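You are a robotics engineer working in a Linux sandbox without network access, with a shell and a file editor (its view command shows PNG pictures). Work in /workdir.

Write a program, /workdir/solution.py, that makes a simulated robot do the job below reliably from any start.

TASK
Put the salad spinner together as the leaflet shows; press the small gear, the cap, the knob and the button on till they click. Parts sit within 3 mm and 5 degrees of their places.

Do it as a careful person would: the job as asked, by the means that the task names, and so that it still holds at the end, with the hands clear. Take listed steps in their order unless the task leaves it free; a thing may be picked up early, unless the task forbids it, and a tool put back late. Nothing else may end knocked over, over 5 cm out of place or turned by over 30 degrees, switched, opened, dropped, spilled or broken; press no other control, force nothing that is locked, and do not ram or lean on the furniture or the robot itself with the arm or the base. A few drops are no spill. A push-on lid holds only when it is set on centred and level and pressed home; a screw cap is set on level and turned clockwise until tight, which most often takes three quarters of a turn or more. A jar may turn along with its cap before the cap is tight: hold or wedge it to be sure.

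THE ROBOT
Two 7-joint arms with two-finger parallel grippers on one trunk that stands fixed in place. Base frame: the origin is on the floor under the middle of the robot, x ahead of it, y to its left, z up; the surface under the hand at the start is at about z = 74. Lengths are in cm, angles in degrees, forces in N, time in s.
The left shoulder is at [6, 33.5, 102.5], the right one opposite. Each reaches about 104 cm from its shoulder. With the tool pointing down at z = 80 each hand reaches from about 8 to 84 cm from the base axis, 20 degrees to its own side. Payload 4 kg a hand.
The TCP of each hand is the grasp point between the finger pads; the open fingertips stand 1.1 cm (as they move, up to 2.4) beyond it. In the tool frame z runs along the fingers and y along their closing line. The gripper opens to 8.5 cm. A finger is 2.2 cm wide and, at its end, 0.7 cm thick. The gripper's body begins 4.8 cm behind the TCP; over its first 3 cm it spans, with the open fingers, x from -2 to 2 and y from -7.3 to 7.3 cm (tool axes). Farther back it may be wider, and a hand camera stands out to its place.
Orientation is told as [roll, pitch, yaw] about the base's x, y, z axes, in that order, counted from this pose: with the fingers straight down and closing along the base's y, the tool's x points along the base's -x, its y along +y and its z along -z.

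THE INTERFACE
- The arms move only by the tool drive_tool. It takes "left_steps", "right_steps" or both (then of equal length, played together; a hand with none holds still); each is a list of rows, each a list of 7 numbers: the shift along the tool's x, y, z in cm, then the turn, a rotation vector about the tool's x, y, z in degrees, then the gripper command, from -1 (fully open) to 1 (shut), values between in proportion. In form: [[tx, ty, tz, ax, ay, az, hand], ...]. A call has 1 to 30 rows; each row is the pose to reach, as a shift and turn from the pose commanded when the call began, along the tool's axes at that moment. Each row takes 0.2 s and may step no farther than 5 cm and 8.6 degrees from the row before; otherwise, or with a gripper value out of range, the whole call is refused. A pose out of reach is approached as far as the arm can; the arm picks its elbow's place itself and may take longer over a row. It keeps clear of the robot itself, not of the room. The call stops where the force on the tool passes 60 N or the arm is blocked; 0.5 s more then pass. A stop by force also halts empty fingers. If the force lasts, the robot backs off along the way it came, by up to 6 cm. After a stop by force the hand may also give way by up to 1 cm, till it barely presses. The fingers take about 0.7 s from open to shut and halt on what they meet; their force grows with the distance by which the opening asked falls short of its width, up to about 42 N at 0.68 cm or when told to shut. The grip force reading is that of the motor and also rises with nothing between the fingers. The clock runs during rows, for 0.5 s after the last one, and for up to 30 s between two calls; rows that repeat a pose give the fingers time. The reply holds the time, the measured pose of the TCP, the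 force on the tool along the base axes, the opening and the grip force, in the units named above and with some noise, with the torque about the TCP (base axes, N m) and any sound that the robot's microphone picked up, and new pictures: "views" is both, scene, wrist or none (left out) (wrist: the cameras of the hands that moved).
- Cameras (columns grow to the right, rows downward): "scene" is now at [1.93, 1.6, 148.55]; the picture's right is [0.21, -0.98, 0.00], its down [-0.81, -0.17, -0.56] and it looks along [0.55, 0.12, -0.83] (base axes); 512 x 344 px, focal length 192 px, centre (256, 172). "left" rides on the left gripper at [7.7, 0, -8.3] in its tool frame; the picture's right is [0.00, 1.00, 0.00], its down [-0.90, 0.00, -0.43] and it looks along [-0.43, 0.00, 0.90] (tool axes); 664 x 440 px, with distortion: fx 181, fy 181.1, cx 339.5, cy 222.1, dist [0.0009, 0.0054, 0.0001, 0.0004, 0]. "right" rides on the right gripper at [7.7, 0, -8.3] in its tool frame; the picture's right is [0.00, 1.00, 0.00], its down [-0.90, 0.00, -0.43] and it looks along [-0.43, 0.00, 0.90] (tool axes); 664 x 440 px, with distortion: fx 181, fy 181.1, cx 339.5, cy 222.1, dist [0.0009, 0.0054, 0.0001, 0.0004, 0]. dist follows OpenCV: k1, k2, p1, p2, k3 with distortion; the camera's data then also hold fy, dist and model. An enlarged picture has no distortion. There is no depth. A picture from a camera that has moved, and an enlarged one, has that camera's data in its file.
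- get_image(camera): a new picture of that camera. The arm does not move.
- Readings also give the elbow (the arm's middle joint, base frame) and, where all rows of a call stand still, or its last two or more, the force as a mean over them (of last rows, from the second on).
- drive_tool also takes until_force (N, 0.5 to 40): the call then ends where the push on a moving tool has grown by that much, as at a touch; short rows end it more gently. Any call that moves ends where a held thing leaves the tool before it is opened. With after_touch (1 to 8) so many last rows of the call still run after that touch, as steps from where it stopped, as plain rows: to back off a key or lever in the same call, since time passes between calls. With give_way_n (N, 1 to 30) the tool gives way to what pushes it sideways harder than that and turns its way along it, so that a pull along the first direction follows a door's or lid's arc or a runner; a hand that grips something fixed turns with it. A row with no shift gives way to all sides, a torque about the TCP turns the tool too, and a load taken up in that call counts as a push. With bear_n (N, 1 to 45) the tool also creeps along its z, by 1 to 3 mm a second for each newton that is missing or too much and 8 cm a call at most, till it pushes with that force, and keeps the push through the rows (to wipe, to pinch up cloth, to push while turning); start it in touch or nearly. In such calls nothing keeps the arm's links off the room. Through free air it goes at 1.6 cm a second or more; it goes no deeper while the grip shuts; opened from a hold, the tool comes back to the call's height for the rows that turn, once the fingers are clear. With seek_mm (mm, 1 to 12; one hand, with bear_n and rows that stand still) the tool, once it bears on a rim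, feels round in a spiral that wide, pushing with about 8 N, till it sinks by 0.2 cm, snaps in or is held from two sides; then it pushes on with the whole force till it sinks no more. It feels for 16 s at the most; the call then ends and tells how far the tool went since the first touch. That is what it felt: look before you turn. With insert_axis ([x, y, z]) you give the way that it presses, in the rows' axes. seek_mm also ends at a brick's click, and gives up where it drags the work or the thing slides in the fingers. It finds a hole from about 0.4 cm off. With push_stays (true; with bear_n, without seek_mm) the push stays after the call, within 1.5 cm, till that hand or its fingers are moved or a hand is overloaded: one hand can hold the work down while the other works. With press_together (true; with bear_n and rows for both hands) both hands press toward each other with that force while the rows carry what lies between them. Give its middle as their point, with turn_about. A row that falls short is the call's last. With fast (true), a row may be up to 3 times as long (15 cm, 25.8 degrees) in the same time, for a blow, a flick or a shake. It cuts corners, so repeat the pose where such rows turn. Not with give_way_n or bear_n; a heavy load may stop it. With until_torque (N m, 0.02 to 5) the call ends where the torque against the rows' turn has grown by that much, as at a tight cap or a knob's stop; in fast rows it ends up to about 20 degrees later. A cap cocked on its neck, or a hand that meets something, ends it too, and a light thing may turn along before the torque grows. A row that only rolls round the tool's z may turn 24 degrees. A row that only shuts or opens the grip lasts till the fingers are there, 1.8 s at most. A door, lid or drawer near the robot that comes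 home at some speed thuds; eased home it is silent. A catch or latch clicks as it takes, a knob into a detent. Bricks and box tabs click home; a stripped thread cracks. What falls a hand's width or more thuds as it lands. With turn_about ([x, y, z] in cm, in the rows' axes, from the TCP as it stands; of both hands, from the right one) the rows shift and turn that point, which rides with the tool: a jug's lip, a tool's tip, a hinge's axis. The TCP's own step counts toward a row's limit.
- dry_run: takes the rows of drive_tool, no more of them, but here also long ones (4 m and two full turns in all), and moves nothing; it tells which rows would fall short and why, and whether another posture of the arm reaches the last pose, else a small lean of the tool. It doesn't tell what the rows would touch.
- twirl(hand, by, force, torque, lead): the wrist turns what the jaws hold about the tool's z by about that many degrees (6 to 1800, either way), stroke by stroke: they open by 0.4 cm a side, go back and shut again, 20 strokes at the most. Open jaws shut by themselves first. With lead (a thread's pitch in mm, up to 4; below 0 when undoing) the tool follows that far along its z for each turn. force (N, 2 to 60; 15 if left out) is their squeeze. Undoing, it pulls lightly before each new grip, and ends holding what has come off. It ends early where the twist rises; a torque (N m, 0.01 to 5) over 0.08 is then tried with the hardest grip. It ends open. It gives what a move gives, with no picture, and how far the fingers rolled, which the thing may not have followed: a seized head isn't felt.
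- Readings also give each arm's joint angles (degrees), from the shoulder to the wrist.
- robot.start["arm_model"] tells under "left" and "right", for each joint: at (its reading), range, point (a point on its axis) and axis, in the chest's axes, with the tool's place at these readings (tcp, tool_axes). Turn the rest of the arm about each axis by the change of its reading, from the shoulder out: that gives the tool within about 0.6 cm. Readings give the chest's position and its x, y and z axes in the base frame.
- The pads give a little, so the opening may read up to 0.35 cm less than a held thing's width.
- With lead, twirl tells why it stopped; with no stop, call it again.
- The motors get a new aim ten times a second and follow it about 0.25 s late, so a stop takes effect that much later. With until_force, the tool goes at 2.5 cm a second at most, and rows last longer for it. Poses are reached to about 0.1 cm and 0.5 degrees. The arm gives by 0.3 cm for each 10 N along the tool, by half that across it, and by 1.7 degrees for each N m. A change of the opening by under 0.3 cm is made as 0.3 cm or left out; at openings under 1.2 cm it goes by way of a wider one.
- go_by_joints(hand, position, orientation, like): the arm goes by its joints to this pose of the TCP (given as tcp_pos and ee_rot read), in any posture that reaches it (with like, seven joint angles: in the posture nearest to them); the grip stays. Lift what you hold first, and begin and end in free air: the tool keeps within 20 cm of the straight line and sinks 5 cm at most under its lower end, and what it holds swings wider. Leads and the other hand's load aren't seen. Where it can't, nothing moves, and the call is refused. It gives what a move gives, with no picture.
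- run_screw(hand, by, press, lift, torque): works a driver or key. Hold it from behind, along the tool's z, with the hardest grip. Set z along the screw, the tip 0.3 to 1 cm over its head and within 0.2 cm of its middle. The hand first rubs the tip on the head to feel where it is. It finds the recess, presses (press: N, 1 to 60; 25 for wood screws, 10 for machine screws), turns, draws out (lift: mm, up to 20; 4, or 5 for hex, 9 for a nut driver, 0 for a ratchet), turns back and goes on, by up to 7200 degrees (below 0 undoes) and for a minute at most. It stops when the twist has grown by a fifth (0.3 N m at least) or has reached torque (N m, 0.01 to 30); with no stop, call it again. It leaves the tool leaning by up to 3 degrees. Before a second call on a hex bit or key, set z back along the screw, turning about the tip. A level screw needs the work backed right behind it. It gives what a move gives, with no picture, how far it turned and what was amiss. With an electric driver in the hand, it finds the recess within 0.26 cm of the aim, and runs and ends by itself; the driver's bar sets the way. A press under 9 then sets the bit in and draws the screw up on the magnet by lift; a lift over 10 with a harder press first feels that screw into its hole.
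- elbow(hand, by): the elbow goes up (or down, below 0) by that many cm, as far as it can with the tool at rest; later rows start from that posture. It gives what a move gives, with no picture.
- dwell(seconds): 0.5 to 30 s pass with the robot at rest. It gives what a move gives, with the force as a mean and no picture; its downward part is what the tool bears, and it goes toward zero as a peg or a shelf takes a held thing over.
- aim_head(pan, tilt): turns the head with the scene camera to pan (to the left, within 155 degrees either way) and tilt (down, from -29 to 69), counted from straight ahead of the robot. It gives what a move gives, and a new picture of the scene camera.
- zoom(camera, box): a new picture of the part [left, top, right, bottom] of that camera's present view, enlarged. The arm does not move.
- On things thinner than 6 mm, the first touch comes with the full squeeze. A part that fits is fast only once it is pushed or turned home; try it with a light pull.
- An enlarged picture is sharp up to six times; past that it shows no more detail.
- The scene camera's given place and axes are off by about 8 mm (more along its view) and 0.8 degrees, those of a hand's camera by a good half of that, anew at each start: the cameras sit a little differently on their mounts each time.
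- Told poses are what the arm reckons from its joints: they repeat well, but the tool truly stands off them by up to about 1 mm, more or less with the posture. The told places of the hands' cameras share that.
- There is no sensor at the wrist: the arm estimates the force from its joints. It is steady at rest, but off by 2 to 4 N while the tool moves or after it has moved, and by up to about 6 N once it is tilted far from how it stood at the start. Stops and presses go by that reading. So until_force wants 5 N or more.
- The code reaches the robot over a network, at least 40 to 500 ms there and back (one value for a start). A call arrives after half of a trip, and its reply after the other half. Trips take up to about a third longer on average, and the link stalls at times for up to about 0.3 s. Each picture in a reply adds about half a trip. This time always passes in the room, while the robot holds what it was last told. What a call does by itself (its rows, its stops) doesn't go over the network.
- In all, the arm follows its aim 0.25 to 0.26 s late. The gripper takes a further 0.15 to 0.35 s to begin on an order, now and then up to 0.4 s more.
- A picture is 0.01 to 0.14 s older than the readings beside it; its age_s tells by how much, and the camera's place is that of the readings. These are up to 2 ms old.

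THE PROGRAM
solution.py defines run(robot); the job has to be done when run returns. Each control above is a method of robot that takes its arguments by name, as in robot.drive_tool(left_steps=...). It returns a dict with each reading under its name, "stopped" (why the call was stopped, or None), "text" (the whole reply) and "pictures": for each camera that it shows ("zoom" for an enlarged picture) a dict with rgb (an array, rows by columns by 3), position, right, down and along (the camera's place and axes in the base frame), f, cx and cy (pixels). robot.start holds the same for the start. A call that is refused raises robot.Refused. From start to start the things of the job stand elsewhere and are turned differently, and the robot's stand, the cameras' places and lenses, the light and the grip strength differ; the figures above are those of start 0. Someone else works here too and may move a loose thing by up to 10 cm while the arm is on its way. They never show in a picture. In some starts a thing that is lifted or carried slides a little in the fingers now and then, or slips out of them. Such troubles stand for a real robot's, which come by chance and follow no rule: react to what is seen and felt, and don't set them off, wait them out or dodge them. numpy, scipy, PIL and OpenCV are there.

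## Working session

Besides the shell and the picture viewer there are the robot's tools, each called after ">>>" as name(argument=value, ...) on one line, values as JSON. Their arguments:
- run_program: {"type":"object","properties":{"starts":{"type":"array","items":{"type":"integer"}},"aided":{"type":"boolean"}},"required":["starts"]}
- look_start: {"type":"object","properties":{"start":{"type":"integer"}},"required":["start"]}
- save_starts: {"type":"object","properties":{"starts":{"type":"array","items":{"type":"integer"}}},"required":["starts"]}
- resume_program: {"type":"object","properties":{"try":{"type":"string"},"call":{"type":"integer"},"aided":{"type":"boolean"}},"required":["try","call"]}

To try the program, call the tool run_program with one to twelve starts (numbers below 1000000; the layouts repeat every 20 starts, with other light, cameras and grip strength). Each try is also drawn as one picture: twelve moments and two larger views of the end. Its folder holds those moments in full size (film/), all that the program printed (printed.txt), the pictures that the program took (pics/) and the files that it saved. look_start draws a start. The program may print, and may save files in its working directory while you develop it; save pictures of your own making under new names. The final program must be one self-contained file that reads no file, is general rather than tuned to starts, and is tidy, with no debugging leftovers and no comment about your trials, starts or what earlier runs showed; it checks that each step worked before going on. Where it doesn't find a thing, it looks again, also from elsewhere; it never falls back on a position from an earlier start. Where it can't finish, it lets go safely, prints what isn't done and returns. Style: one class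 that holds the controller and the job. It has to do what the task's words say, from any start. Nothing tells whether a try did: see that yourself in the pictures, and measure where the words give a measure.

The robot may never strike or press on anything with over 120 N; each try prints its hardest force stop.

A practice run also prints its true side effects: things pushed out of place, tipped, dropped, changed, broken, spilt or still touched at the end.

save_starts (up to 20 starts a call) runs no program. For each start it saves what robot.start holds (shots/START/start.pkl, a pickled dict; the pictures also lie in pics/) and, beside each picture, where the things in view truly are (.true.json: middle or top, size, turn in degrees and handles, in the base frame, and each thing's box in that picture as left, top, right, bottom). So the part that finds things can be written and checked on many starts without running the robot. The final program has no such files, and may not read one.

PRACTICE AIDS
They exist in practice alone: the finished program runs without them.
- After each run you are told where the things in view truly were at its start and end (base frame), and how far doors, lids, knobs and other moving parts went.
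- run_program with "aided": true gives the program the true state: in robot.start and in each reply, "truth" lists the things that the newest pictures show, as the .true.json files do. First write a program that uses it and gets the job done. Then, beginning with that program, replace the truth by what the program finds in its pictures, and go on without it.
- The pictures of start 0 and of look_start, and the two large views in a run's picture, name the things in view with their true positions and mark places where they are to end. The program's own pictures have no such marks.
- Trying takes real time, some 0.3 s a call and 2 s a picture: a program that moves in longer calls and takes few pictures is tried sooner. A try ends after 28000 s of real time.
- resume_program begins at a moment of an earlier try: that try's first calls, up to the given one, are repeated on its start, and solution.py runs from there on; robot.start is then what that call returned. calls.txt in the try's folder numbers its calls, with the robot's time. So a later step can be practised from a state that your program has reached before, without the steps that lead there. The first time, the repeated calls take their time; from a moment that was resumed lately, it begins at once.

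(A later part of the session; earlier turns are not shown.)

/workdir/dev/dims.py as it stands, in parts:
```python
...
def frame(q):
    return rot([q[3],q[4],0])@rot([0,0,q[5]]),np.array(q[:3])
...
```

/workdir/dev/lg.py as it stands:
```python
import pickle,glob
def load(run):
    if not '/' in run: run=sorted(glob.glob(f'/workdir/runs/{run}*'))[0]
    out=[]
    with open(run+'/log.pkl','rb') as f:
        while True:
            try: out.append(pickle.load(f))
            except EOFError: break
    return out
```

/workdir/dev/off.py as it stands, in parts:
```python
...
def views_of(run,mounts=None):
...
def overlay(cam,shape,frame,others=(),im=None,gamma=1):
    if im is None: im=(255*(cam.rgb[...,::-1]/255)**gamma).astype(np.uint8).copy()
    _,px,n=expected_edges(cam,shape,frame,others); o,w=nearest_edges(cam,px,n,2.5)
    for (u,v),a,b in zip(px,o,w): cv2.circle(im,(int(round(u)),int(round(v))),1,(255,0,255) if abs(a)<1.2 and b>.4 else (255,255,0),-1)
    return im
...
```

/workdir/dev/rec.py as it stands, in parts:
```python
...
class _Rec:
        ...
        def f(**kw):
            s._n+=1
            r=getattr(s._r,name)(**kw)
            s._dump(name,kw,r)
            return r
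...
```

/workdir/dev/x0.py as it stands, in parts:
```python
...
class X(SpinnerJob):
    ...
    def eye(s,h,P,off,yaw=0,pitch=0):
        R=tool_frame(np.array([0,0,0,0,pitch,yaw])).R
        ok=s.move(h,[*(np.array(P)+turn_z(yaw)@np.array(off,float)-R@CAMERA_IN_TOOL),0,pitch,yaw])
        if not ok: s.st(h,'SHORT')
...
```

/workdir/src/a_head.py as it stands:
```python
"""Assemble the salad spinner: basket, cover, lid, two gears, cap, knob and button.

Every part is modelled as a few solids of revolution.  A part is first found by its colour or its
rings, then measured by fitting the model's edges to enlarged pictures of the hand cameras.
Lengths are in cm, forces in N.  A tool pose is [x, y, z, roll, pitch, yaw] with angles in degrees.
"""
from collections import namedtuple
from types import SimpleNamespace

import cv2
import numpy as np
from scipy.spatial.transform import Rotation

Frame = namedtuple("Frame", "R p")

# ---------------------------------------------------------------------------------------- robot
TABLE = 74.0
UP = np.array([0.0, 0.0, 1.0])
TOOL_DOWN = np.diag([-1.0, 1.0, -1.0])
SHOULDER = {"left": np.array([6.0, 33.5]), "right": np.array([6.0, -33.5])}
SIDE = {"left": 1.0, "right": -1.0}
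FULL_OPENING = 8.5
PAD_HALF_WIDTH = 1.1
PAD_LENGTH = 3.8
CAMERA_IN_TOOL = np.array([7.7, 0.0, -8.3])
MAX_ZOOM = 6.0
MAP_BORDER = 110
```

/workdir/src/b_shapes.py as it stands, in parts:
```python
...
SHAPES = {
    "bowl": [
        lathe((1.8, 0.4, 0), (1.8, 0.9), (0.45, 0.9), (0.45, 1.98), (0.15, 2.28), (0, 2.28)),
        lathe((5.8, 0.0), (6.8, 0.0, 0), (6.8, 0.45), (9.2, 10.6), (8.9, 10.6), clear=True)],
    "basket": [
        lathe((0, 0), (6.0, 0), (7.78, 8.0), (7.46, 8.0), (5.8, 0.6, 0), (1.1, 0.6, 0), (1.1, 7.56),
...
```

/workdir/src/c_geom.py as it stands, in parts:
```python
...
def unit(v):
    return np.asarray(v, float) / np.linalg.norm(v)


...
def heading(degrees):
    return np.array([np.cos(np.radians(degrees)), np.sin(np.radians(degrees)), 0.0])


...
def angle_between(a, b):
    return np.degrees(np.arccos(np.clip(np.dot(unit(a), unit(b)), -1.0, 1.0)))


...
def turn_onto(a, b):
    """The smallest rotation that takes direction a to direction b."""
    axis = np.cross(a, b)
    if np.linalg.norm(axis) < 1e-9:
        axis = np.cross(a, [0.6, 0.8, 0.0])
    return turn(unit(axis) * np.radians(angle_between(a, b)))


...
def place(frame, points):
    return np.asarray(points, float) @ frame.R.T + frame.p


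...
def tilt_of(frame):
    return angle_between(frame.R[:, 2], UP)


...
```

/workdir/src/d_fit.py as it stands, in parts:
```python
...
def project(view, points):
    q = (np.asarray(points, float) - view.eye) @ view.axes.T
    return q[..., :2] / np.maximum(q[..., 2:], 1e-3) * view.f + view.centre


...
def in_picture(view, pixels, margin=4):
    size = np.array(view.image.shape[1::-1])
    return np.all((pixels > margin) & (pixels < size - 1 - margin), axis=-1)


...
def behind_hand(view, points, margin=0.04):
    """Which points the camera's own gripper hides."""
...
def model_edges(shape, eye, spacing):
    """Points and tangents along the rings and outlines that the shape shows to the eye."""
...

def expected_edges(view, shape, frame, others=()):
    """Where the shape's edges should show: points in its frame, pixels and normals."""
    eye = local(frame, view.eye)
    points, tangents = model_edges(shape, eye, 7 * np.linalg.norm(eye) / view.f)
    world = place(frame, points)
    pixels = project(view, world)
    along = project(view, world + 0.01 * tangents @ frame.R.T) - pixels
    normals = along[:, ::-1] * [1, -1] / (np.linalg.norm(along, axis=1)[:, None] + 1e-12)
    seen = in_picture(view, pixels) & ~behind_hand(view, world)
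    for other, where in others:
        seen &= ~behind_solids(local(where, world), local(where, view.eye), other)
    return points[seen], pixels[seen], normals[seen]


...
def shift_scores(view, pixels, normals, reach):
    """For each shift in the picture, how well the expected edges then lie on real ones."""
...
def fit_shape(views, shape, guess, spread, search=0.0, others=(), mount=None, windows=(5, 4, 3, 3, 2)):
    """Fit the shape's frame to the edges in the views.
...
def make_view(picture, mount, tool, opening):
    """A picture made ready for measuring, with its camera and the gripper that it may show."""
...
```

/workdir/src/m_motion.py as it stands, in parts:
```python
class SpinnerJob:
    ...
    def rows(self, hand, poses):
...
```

View /workdir/pics/m.png

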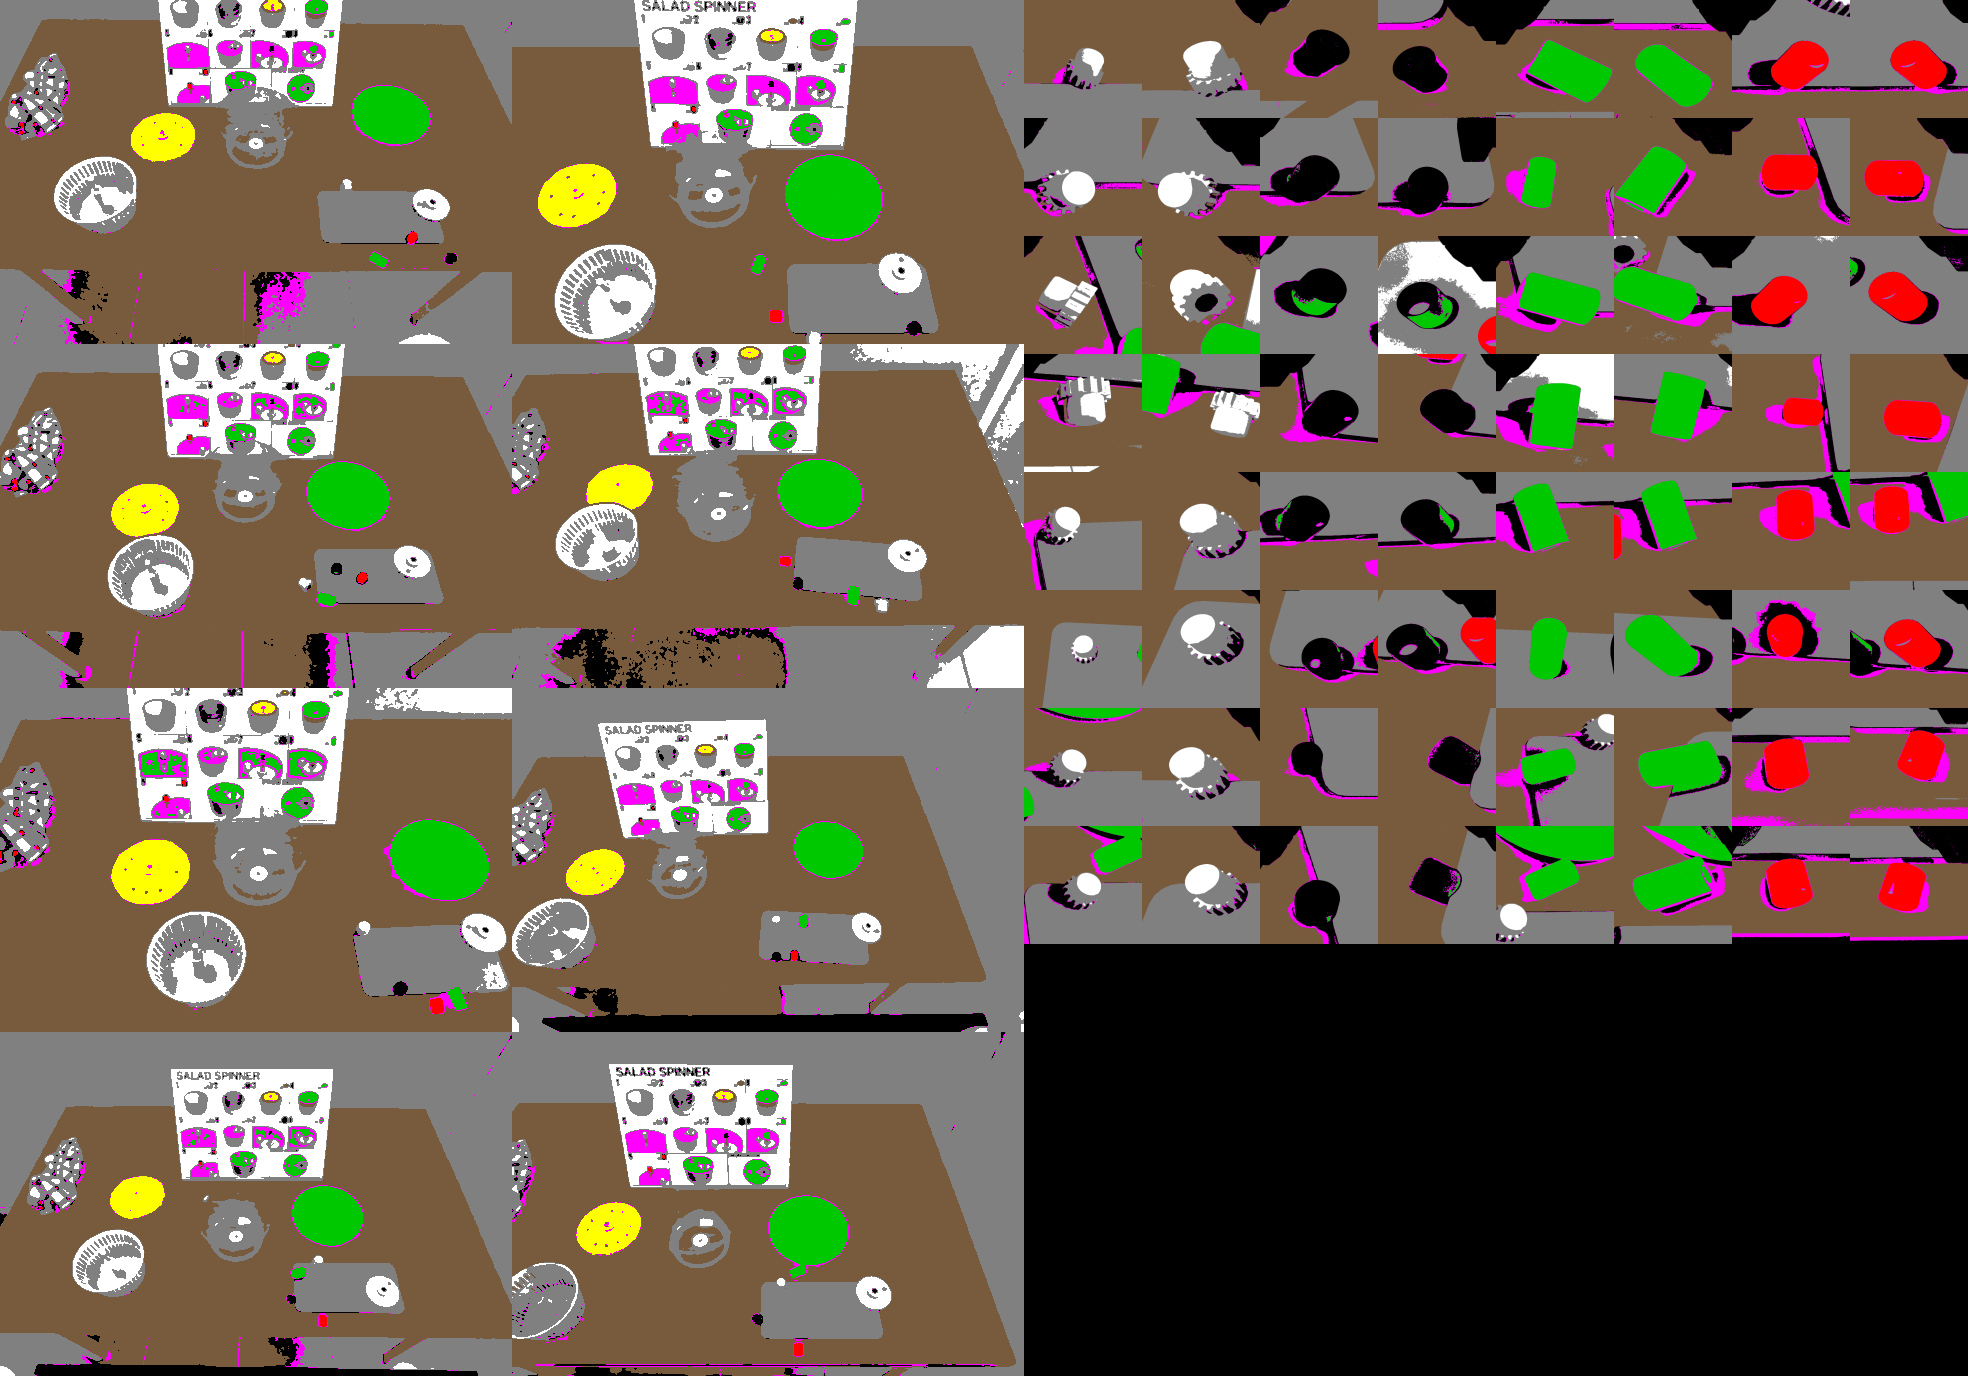

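```bash
cd /workdir; cat > src/e_find.py <<'E'


# ------------------------------------------------------------------------------ finding by colour
def wood_colour(view):
    """The table's colour in a wide view; all other colours are judged against it."""
    grid = np.array([(x, y, TABLE) for x in range(30, 80) for y in range(-55, 56)], float)
    pixels = project(view, grid)
    u, v = pixels[in_picture(view, pixels) & ~behind_hand(view, grid)].astype(int).T
    colours = view.rgb[v, u] + 4
    red, blue = np.log(colours[:, ::2] / colours[:, 1:2]).T
    wooden = (red > -0.1) & (red < 0.5) & (blue > -1.0) & (blue < -0.25)
    return np.median(colours[wooden] if wooden.sum() > 20 else colours, axis=0)


def colour_maps(rgb, wood):
    """For each colour of the scene, how much each pixel shows it, from 0 to 1."""
    r, light, b = np.moveaxis(np.log((cv2.GaussianBlur(rgb, (0, 0), 0.8) + 4) / wood), 2, 0)
    red, blue = r - light, b - light
    plain = np.abs(red) < 0.45
    grey = plain & (blue > 0.2)
    maps = {"green": (red < -0.5) & (light > -1.3),
            "red": red > 0.55,
            "yellow": (blue < -0.9) & (red > -0.35) & (light > -0.2),
            "white": grey * np.clip((light - 0.08) / 0.32, 0, 1),
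            "grey": grey & (light > -0.35),
            "black": (grey | (light < -1.1)) * (red < 0.45) * np.clip(-2.2 * light - 0.5, 0, 1),
            "table": (np.abs(red) < 0.35) & (blue > -0.8) & (light > -0.6) & (light < 0.3)}
    return {name: image.astype(np.float32) for name, image in maps.items()}


def ring_mean(image, inner, outer):
    """The mean of the image over a ring about each pixel."""
    distance = np.hypot(*np.mgrid[-int(outer):int(outer) + 1, -int(outer):int(outer) + 1])
    kernel = ((distance >= inner) & (distance <= outer)).astype(np.float32)
    return cv2.filter2D(image, -1, kernel / kernel.sum())


def patch_score(image, radius):
    """How much each pixel is the middle of a patch of this size that stands by itself."""
    return ring_mean(image, 0, radius) - ring_mean(image, 1.25 * radius + 4, 1.9 * radius + 6)


def sample(image, pixels):
    where = np.asarray(pixels, np.float32)
    values = cv2.remap(image, where.reshape(-1, where.shape[-2], 2), None, cv2.INTER_LINEAR)
    return values.reshape(where.shape[:-1] + image.shape[2:])


def table_map(view, wood):
    """The view's colours laid out on the table as seen from above, with the leaflet marked."""
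    x, y = np.meshgrid(np.arange(10, 110, 1 / MAP_SCALE), np.arange(-70, 75, 1 / MAP_SCALE))
    points = np.dstack([x, y, np.full_like(x, TABLE + 1)])
    pixels = project(view, points)
    seen = in_picture(view, pixels, 1)
    if view.tool is not None:
        hidden = behind_hand(view, points[::4, ::4].reshape(-1, 3), 0.3)
        seen &= ~np.kron(hidden.reshape(len(x) // 4, -1), np.ones((4, 4), bool))
    maps = {name: sample(image, pixels) * seen for name, image in colour_maps(view.rgb, wood).items()}
    paper = cv2.morphologyEx((maps["white"] > 0.6).astype(np.uint8), cv2.MORPH_CLOSE, np.ones((5, 5)))
    paper = cv2.morphologyEx(paper, cv2.MORPH_OPEN, np.ones((4, 4)))
    leaflet = np.zeros_like(paper)
    for outline in cv2.findContours(paper, cv2.RETR_EXTERNAL, cv2.CHAIN_APPROX_SIMPLE)[0]:
        hull = cv2.convexHull(outline)
        if cv2.contourArea(hull) > 500 * MAP_SCALE ** 2 and hull[:, 0, 0].min() > 35 * MAP_SCALE:
            cv2.fillConvexPoly(leaflet, hull, 1)
    return SimpleNamespace(points=points, maps=maps, leaflet=leaflet > 0, seen=seen, eye=view.eye)


def sightings(table, name, count=5):
    """Where the part may be, the likeliest first: a score and a point of the map for each."""
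    part = PARTS[name]
    radius = part.patch * MAP_SCALE
    score = patch_score(table.maps[part.colour], radius)
    if part.patch < 4:
        around = np.maximum(table.maps["table"], table.maps["green"] * (part.colour != "green"))
        score *= np.minimum(1.5 * ring_mean(around, 1.25 * radius + 4, 1.9 * radius + 10), 1)
    score[table.leaflet | (table.points[..., 0] > 90)] = 0
    found = []
    while len(found) < count and score.max() > 0.2:
        v, u = np.unravel_index(np.argmax(score), score.shape)
        found.append((float(score[v, u]), table.points[v, u]))
        cv2.circle(score, (int(u), int(v)), int(radius + 2 * MAP_SCALE), 0, -1)
    return found


def at_height(eye, point, height):
    """Where the line from the eye through the point is at this height."""
    return eye + (point - eye) * (height - eye[2]) / (point[2] - eye[2])


# -------------------------------------------------------------------------- searching for a pose
def shrunk(view, factor):
    image = cv2.resize(view.image, None, fx=1 / factor, fy=1 / factor, interpolation=cv2.INTER_AREA)
    return SimpleNamespace(**{**vars(view), "image": image, "maps": [], "f": view.f / factor,
                              "centre": (view.centre + 0.5) / factor - 0.5})


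def cube(reach, step):
    line = np.arange(-reach, reach + step / 2, step)
    return np.stack(np.meshgrid(line, line, line), axis=-1).reshape(len(line) ** 2, -1, 3)


def middle_of(name, frame):
    return place(frame, [0, 0, PARTS[name].height / 2])


def frame_about(name, middle, axis):
    return Frame(turn_onto(UP, axis), middle - unit(axis) * PARTS[name].height / 2)


def colour_centre(views, wood, name, guess):
    """The point near the guess at which all the views show a patch of the part's colour."""
    points = guess + cube(3.0, 0.15)
    scores = []
    for view in views:
        small = cv2.resize(colour_maps(view.rgb, wood)[PARTS[name].colour], None, fx=0.25, fy=0.25,
                           interpolation=cv2.INTER_AREA)
        radius = PARTS[name].patch * view.f / 4 / np.linalg.norm(guess - view.eye)
        scores.append(sample(patch_score(small, 1.1 * radius), project(view, points) / 4 - 0.375))
    score = (np.mean(scores, axis=0) + np.min(scores, axis=0)) / 2 * (points[..., 2] > TABLE + 0.5)
    return points.reshape(-1, 3)[np.argmax(score)], float(score.max())


def search_pose(views, name, middle, others=(), reach=0.7):
    """The best fit of a small part whose middle is about known, whichever way it lies."""
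    shape, shifts = SHAPES[name], cube(reach, 0.07)
    coarse = [shrunk(view, view.f / np.linalg.norm(middle - view.eye) / 16) for view in views]
    slide = int(16 * 1.8 * reach) + 1
    offsets = [project(view, middle + shifts) - project(view, middle) + slide for view in coarse]
    trials = []
    for k in range(300):
        z = 1 - (2 * k + 1) / 300
        axis = heading(137.508 * k) * np.sqrt(1 - z * z) + z * UP
        score = 0.0
        for view, offset in zip(coarse, offsets):
            _, pixels, normals = expected_edges(view, shape, frame_about(name, middle, axis), others, 3)
            score = score + sample(shift_scores(view, pixels, normals, slide), offset)
        trials.append((score.max(), axis, middle + shifts.reshape(-1, 3)[np.argmax(score)]))
    starts = []
    for _, axis, point in sorted(trials, key=lambda trial: -trial[0]):
        if len(starts) < 5 and all(angle_between(axis, other) > 25 for other, _ in starts):
            starts.append((axis, point))
    spread, fits = (0.3, 0.3, 0.3, 10, 1e-3), []
    medium = [shrunk(view, 2) for view in views]
    for axis, point in starts + [(-starts[0][0], starts[0][1])]:
        rough = fit_shape(medium, shape, frame_about(name, point, axis), spread, others=others)
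        fits.append(fit_shape(views, shape, rough.frame, spread, others=others, windows=(4, 3, 2)))
    return max(fits, key=lambda fit: fit.confirmed - 0.3 * fit.expected)
E
python3 - <<'E'
s=open('/workdir/src/d_fit.py').read()
s=s.replace("def expected_edges(view, shape, frame, others=()):","def expected_edges(view, shape, frame, others=(), spacing=7):").replace("model_edges(shape, eye, 7 * np","model_edges(shape, eye, spacing * np")
open('/workdir/src/d_fit.py','w').write(s)
s=open('/workdir/src/a_head.py').read()
s=s.replace("MAP_BORDER = 110\n","MAP_BORDER = 110\nMAP_SCALE = 4\n")
open('/workdir/src/a_head.py','w').write(s)
s=open('/workdir/src/b_shapes.py').read()
s=s.rstrip()+'''

Part = namedtuple("Part", "colour patch patch_height radius height")
PARTS = {
    "bowl": Part("white", 1.5, 0.9, 9.2, 10.6),
    "basket": Part("grey", 7.0, 4.5, 7.8, 11.4),
    "cover": Part("yellow", 7.0, 0.3, 7.9, 1.4),
    "lid": Part("green", 8.5, 1.7, 9.6, 3.9),
    "small gear": Part("white", 1.0, 1.9, 1.3, 2.1),
    "large gear": Part("white", 3.3, 1.5, 3.9, 2.3),
    "cap": Part("black", 1.1, 1.2, 1.1, 1.5),
    "knob": Part("green", 1.3, 1.4, 1.05, 3.4),
    "button": Part("red", 1.1, 1.4, 1.0, 2.2),
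}

'''
open('/workdir/src/b_shapes.py','w').write(s)
E
cat >> dev/off.py <<'E'
TN={'bowl':'spinner bowl','basket':'spinner basket','cover':'basket cover','lid':'spinner lid','small gear':'small gear','large gear':'large gear','cap':'gear cap','knob':'crank knob','button':'brake button'}
E
cd dev; cat > t6.py <<'E'
from off import *
import glob,time
D=pickle.load(open('m009.pkl','rb'))
def test(v,T,tag):
    tb=table_map(v,wood_colour(v)); s=tag+f' leaf x>{tb.points[tb.leaflet][:,0].min() if tb.leaflet.any() else -1:.0f}'
    for name in PARTS:
        if TN[name] not in T: continue
        c=np.array(T[TN[name]]['centre']); F=sightings(tb,name)
        E=[np.linalg.norm((at_height(v.eye,p,74+PARTS[name].patch_height)-c)[:2]) for _,p in F]
        k=[i for i,e in enumerate(E) if e<4]
        s+=f" |{name[:3]} "+(f"#{k[0]} {F[k[0]][0]:.2f}/{max([f[0] for i,f in enumerate(F) if i!=k[0]]+[0]):.2f} e{E[k[0]]:.1f}" if k else 'MISS')
    print(s)
for r in D:
    V=views_of(r,{'right':D[r]}); ns=sorted(V); test(V[ns[0]],V[ns[0]].truth,r[-2:])
for i in range(20):
    st=pickle.load(open(f'/workdir/shots/{i}/start.pkl','rb')); import json
    T=json.load(open(f'/workdir/shots/{i}/pics/000_scene.true.json')); T=T if isinstance(T,list) else T['things']
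    test(make_view(st['pictures']['scene'],np.zeros(6),None,None),{t['name']:t for t in T},str(i))
E
python3 t6.py
```

```text
24 leaf x>79 |bow #0 0.89/0.65 e1.9 |bas MISS |cov #0 0.97/0.00 e1.6 |lid #0 1.00/0.20 e1.4 |sma #0 0.85/0.81 e1.1 |lar #0 0.83/0.52 e0.9 |cap #0 0.93/0.57 e0.3 |kno #0 0.93/0.29 e0.6 |but #0 0.87/0.37 e0.6
27 leaf x>63 |bow #0 0.91/0.63 e0.7 |bas #0 1.00/0.79 e1.5 |cov #0 0.98/0.00 e0.6 |lid #0 0.98/0.29 e1.2 |sma #2 0.69/0.91 e0.6 |lar #0 0.89/0.56 e0.9 |cap #0 0.95/0.00 e0.6 |kno #0 0.84/0.30 e0.5 |but #0 0.91/0.00 e0.5
28 leaf x>76 |bow #0 0.93/0.68 e3.2 |bas MISS |cov #0 0.98/0.00 e3.2 |lid #0 1.00/0.21 e1.8 |sma #1 0.88/0.89 e2.3 |lar #0 0.88/0.54 e2.4 |cap #0 1.00/0.74 e2.0 |kno #0 0.96/0.29 e2.2 |but #0 0.89/0.41 e2.3
30 leaf x>76 |bow #0 0.83/0.59 e1.5 |bas #0 0.96/0.79 e0.2 |cov #0 0.92/0.00 e2.0 |lid #0 1.00/0.23 e2.7 |sma #0 0.86/0.81 e1.7 |lar #0 0.85/0.45 e2.0 |cap #0 0.92/0.40 e1.5 |kno #0 0.93/0.29 e1.3 |but #0 0.95/0.00 e1.7
31 leaf x>66 |bow #0 0.93/0.64 e1.1 |bas #0 0.98/0.78 e1.8 |cov #0 0.98/0.00 e1.6 |lid #0 1.00/0.23 e0.7 |sma #0 0.93/0.86 e0.6 |lar #0 0.80/0.46 e0.4 |cap #0 0.96/0.61 e1.0 |kno #0 0.94/0.29 e0.6 |but #0 0.99/0.28 e1.0
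33 leaf x>67 |bow #0 0.95/0.70 e2.0 |bas #0 0.94/0.73 e3.9 |cov #0 0.99/0.00 e1.7 |lid #0 1.00/0.00 e1.8 |sma #2 0.86/0.95 e2.0 |lar #0 0.88/0.35 e1.9 |cap #0 0.87/0.74 e1.5 |kno #0 0.92/0.30 e2.1 |but #0 0.76/0.00 e1.4
34 leaf x>68 |bow #0 0.90/0.81 e0.9 |bas #0 0.98/0.97 e1.5 |cov #0 1.00/0.00 e1.0 |lid #0 1.00/0.23 e2.4 |sma #1 0.93/0.99 e0.8 |lar #0 0.91/0.59 e1.6 |cap #0 0.89/0.63 e1.2 |kno #0 0.99/0.30 e0.9 |but #0 0.89/0.22 e1.1
36 leaf x>64 |bow #0 0.93/0.77 e0.6 |bas #0 0.94/0.76 e1.9 |cov #0 0.97/0.00 e0.1 |lid #0 1.00/0.24 e1.3 |sma #2 0.81/0.98 e0.9 |lar #0 0.87/0.35 e0.7 |cap #0 0.95/0.49 e0.4 |kno #0 0.68/0.30 e0.8 |but #0 0.91/0.00 e0.6
0 leaf x>76 |bow #0 0.69/0.66 e1.1 |bas #1 0.94/0.96 e3.1 |cov #0 1.00/0.00 e1.4 |lid #0 1.00/0.00 e1.3 |sma #1 0.82/0.85 e1.2 |lar #0 0.91/0.67 e0.8 |cap #4 0.63/0.81 e0.8 |kno #0 0.98/0.45 e0.7 |but #0 0.73/0.00 e0.2
1 leaf x>76 |bow #1 0.66/0.73 e1.0 |bas #0 0.95/0.92 e2.1 |cov #0 0.99/0.00 e1.1 |lid #0 0.98/0.23 e1.9 |sma #3 0.76/0.93 e0.8 |lar #0 0.91/0.60 e1.2 |cap #0 0.94/0.83 e0.9 |kno #0 0.96/0.29 e0.8 |but #0 0.80/0.00 e0.7
2 leaf x>72 |bow #3 0.59/0.65 e1.3 |bas #0 0.98/0.79 e1.3 |cov #0 0.99/0.00 e1.5 |lid #0 1.00/0.00 e1.7 |sma #0 0.88/0.85 e1.2 |lar #0 0.80/0.61 e1.4 |cap #0 0.85/0.83 e0.9 |kno #0 0.86/0.29 e1.0 |but #0 0.76/0.00 e1.0
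3 leaf x>76 |bow #4 0.57/0.67 e0.4 |bas #0 0.97/0.87 e3.0 |cov #0 1.00/0.00 e0.7 |lid #0 0.99/0.22 e1.8 |sma #0 0.90/0.74 e0.3 |lar #0 0.87/0.56 e0.2 |cap #3 0.74/0.82 e1.2 |kno #0 0.84/0.29 e0.9 |but #0 0.60/0.00 e0.4
4 leaf x>76 |bow #0 0.91/0.67 e0.5 |bas #0 0.96/0.77 e2.6 |cov #0 1.00/0.00 e0.5 |lid #0 1.00/0.00 e1.3 |sma #1 0.77/0.93 e0.4 |lar #0 0.91/0.63 e0.7 |cap MISS |kno #0 0.87/0.53 e0.9 |but #0 0.70/0.00 e0.6
5 leaf x>73 |bow #0 0.73/0.72 e0.7 |bas #0 0.99/0.82 e1.6 |cov #0 1.00/0.00 e0.8 |lid #0 1.00/0.00 e1.3 |sma #0 0.89/0.81 e0.6 |lar #0 0.86/0.50 e1.2 |cap #0 0.90/0.82 e0.8 |kno #0 0.93/0.30 e0.7 |but #0 0.78/0.00 e0.8
6 leaf x>77 |bow #0 0.80/0.62 e0.3 |bas #0 0.95/0.78 e1.3 |cov #0 0.98/0.00 e1.4 |lid #0 0.99/0.27 e1.9 |sma #0 0.93/0.81 e0.8 |lar #0 0.88/0.50 e0.9 |cap #2 0.80/0.85 e1.0 |kno #0 0.97/0.33 e0.6 |but #0 0.78/0.00 e0.5
7 leaf x>63 |bow #0 0.67/0.63 e0.3 |bas #0 1.00/0.76 e1.7 |cov #0 1.00/0.00 e0.4 |lid #0 0.98/0.28 e1.9 |sma #0 0.92/0.88 e0.7 |lar #0 0.89/0.51 e0.3 |cap #0 0.88/0.83 e0.6 |kno #0 0.81/0.29 e0.6 |but #0 0.89/0.00 e0.8
8 leaf x>73 |bow #0 0.89/0.65 e0.9 |bas #0 1.00/0.76 e1.9 |cov #0 0.99/0.00 e1.0 |lid #0 1.00/0.00 e0.4 |sma MISS |lar #0 0.91/0.47 e1.3 |cap #0 0.88/0.83 e0.7 |kno #0 0.88/0.54 e1.0 |but #0 0.51/0.00 e0.9
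9 leaf x>68 |bow #1 0.65/0.72 e1.3 |bas #0 0.96/0.83 e3.5 |cov #0 0.97/0.00 e1.9 |lid #0 0.99/0.22 e1.5 |sma #1 0.84/0.92 e1.3 |lar #0 0.88/0.62 e1.6 |cap #0 0.89/0.80 e1.2 |kno #0 0.91/0.29 e0.8 |but #0 0.69/0.00 e1.3
10 leaf x>78 |bow #0 0.75/0.60 e1.4 |bas #0 0.97/0.94 e1.3 |cov #0 0.88/0.00 e2.1 |lid #0 1.00/0.21 e2.2 |sma #0 0.81/0.80 e1.0 |lar #0 0.88/0.71 e1.0 |cap #0 0.81/0.81 e1.2 |kno #0 0.91/0.43 e1.3 |but #0 0.72/0.00 e1.4
11 leaf x>67 |bow #0 0.79/0.73 e0.8 |bas #0 0.99/0.77 e1.2 |cov #0 0.99/0.00 e0.9 |lid #0 1.00/0.21 e1.9 |sma #0 0.91/0.81 e1.3 |lar #0 0.86/0.61 e1.5 |cap #0 0.91/0.83 e0.7 |kno #0 0.93/0.40 e1.0 |but #0 0.96/0.26 e0.7
12 leaf x>68 |bow MISS |bas #0 0.97/0.82 e2.0 |cov #0 1.00/0.00 e0.5 |lid #0 1.00/0.22 e1.6 |sma #1 0.86/0.87 e0.9 |lar #0 0.89/0.60 e1.0 |cap #0 0.94/0.81 e0.8 |kno #0 0.57/0.30 e1.0 |but #0 0.75/0.00 e0.8
13 leaf x>67 |bow MISS |bas #0 0.94/0.70 e3.6 |cov #0 0.99/0.00 e1.6 |lid #0 1.00/0.21 e2.0 |sma #1 0.86/0.95 e1.6 |lar #0 0.88/0.68 e1.8 |cap #0 0.92/0.82 e1.1 |kno #0 0.91/0.29 e1.8 |but #0 0.78/0.00 e1.3
14 leaf x>70 |bow MISS |bas MISS |cov #0 1.00/0.00 e2.4 |lid #0 1.00/0.21 e1.2 |sma #1 0.85/0.99 e1.4 |lar #0 0.87/0.59 e1.5 |cap #0 0.83/0.81 e0.5 |kno #0 1.00/0.62 e1.0 |but #0 0.82/0.00 e0.4
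15 leaf x>74 |bow MISS |bas #1 0.97/0.98 e1.9 |cov #0 0.88/0.00 e1.4 |lid #0 0.98/0.00 e2.4 |sma #1 0.88/0.92 e0.9 |lar #0 0.91/0.63 e1.5 |cap #0 0.90/0.76 e1.3 |kno #0 0.95/0.29 e1.3 |but #0 0.69/0.00 e1.2
16 leaf x>63 |bow #2 0.62/0.66 e1.3 |bas #0 0.97/0.85 e2.9 |cov #0 1.00/0.00 e1.7 |lid #0 1.00/0.20 e1.2 |sma #1 0.83/0.92 e0.8 |lar #0 0.90/0.55 e0.5 |cap #0 0.81/0.80 e1.0 |kno #0 0.61/0.30 e1.0 |but #0 0.84/0.00 e0.3
17 leaf x>61 |bow #0 0.67/0.62 e1.4 |bas #0 0.94/0.80 e0.9 |cov #0 0.85/0.00 e2.9 |lid #0 0.98/0.28 e2.1 |sma #0 0.92/0.71 e1.6 |lar #0 0.86/0.39 e1.6 |cap #0 0.93/0.82 e1.6 |kno #0 1.00/0.64 e1.4 |but #0 0.80/0.00 e1.2
18 leaf x>75 |bow #0 0.82/0.70 e2.6 |bas MISS |cov #0 1.00/0.00 e2.9 |lid #0 1.00/0.24 e0.9 |sma #1 0.86/0.92 e1.8 |lar #0 0.86/0.65 e1.6 |cap #0 0.87/0.81 e1.8 |kno #0 0.83/0.46 e1.7 |but #0 0.74/0.24 e1.9
19 leaf x>63 |bow #0 0.71/0.67 e1.1 |bas #0 0.98/0.86 e1.1 |cov #0 1.00/0.00 e1.2 |lid #0 1.00/0.21 e2.7 |sma #1 0.81/0.89 e1.5 |lar #1 0.72/0.82 e2.3 |cap #0 0.88/0.79 e1.4 |kno #0 0.98/0.29 e1.4 |but #0 0.57/0.00 e1.7
```

```bash
cd /workdir; sed -i 's/"basket": Part("grey", 7.0, 4.5/"basket": Part("grey", 8.3, 4.8/' src/b_shapes.py; cd dev; cat > t7.py <<'E'
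from off import *
import glob,time
D=pickle.load(open('m009.pkl','rb')); rng=np.random.default_rng(0); rows=[]; out={}
for r in D:
    V=views_of(r,{'right':D[r]}); ns=sorted(V); w=wood_colour(V[ns[2]]); T={}
    for n in ns: T.update(V[n].truth)
    row=[]
    for name,k in (('small gear',7),('cap',11),('knob',13),('button',15)):
        vs=[V[ns[k]],V[ns[k+1]]]; t=T[TN[name]]; c=np.array(t['centre']); t0=time.time()
        m,sc=colour_centre(vs,w,name,c+rng.uniform(-1.5,1.5,3)*[1,1,.3]); f=search_pose(vs,name,m)
        print(r[-2:],name[:5],f"col {sc:.2f} off {np.linalg.norm(m-middle_of(name,f.frame)):.2f} err",(middle_of(name,f.frame)-c).round(2),f"tilt {tilt_of(f.frame):.1f}/{t['tilt']} z {f.frame.p[2]:.2f} sup {f.support:.2f} {f.confirmed:.0f}/{f.expected} {time.time()-t0:.1f}s")
        out[r,name]=(f.frame.R,f.frame.p,ns[k])
        for cam in f.cameras:
            im=overlay(cam,SHAPES[name],f.frame,gamma=.7); u,v=project(cam,middle_of(name,f.frame)).astype(int); im=np.pad(im,((200,200),(200,200),(0,0)))[v+82:v+318,u+82:u+318]
            row.append(im[::-1,::-1])
    rows.append(np.hstack(row))
cv2.imwrite('/workdir/pics/m.png',np.vstack(rows)); pickle.dump(out,open('p009.pkl','wb'))
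E
python3 t7.py
```

```text
24 small col 0.58 off 0.61 err [-0.33  0.21  0.36] tilt 91.7/22 z 75.79 sup 0.24 54/142 0.6s
24 cap col 0.98 off 0.16 err [-0.18 -0.    0.08] tilt 179.8/180 z 75.53 sup 0.56 153/252 0.6s
24 knob col 0.84 off 0.36 err [-0.21 -0.01 -0.  ] tilt 89.9/90 z 75.00 sup 0.57 181/303 0.6s
24 butto col 0.94 off 0.23 err [-0.15 -0.   -0.22] tilt 179.7/0 z 76.68 sup 0.60 132/217 0.6s
27 small col 0.93 off 0.57 err [-0.27  0.39  0.63] tilt 30.3/22 z 75.13 sup 0.19 68/211 0.6s
27 cap col 0.89 off 0.21 err [ 0.02 -0.06 -0.11] tilt 3.2/0 z 74.54 sup 0.60 170/281 0.6s
27 knob col 0.92 off 0.23 err [-0.05  0.   -0.02] tilt 90.1/90 z 74.98 sup 0.70 203/284 0.7s
27 butto col 0.95 off 0.29 err [-0.01  0.13 -0.05] tilt 91.6/90 z 74.98 sup 0.49 132/230 0.6s
28 small col 0.66 off 0.63 err [ 0.11 -0.12  0.01] tilt 99.3/99 z 75.28 sup 0.56 75/131 0.6s
28 cap col 0.79 off 0.19 err [ 0.06 -0.08 -0.01] tilt 3.4/0 z 74.64 sup 0.54 147/270 0.6s
28 knob col 0.79 off 0.79 err [-0.33 -0.53  0.49] tilt 92.2/90 z 76.26 sup 0.18 96/293 0.7s
28 butto col 0.96 off 0.21 err [ 0.08 -0.08 -0.23] tilt 179.8/0 z 76.67 sup 0.61 136/216 0.6s
30 small col 0.68 off 0.61 err [-0.02  0.06  0.01] tilt 101.7/99 z 75.32 sup 0.48 95/191 0.6s
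30 cap col 0.90 off 0.29 err [ 0.12  0.12 -0.03] tilt 3.4/0 z 74.62 sup 0.55 146/259 0.6s
30 knob col 0.93 off 0.28 err [ 0.04  0.07 -0.04] tilt 111.3/111 z 76.08 sup 0.68 179/262 0.6s
30 butto col 0.97 off 0.29 err [ 0.07 -0.06 -0.01] tilt 91.5/90 z 75.01 sup 0.53 115/213 0.6s
31 small col 0.77 off 0.91 err [ 0.33 -0.    1.88] tilt 169.3/0 z 78.62 sup 0.30 43/124 0.6s
31 cap col 0.87 off 0.25 err [ 0.24 -0.08 -0.06] tilt 3.4/0 z 74.59 sup 0.54 145/254 0.6s
31 knob col 0.84 off 0.35 err [ 0.34 -0.19 -0.25] tilt 81.0/76 z 74.88 sup 0.56 210/375 0.6s
31 butto col 0.93 off 0.84 err [-0.24  0.74  1.81] tilt 86.5/90 z 76.74 sup 0.37 110/263 0.6s
33 small col 0.73 off 0.83 err [-0.13  0.06  0.16] tilt 2.1/0 z 74.81 sup 0.50 85/164 0.6s
33 cap col 0.79 off 0.73 err [-0.02  0.14 -0.09] tilt 3.5/0 z 74.56 sup 0.60 159/262 0.6s
33 knob col 0.86 off 0.46 err [ 0.02  0.11 -0.13] tilt 179.9/0 z 77.97 sup 0.56 154/264 0.7s
33 butto col 0.84 off 0.23 err [ 0.02  0.09 -0.3 ] tilt 179.4/0 z 76.60 sup 0.64 150/196 0.6s
34 small col 0.75 off 0.93 err [0.05 0.12 1.96] tilt 170.9/0 z 78.69 sup 0.37 52/120 0.6s
34 cap col 0.96 off 0.17 err [-0.01  0.06 -0.09] tilt 21.6/22 z 74.31 sup 0.42 101/222 0.7s
34 knob col 0.83 off 0.45 err [-0.04  0.12  0.04] tilt 89.8/90 z 75.74 sup 0.56 162/266 0.7s
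34 butto col 0.99 off 0.17 err [-0.05  0.1  -0.05] tilt 91.9/90 z 74.98 sup 0.50 119/232 0.6s
36 small col 0.67 off 0.93 err [ 0.2  -0.05  2.01] tilt 164.9/0 z 78.72 sup 0.25 45/122 0.6s
36 cap col 0.96 off 0.15 err [ 0.05 -0.01 -0.04] tilt 24.4/25 z 74.37 sup 0.46 125/249 0.7s
36 knob col 0.70 off 0.66 err [ 0.15 -0.17  0.01] tilt 88.0/90 z 74.95 sup 0.52 143/258 0.7s
36 butto col 0.97 off 0.20 err [ 0.09  0.02 -0.06] tilt 91.5/90 z 74.97 sup 0.53 122/230 0.6s
```

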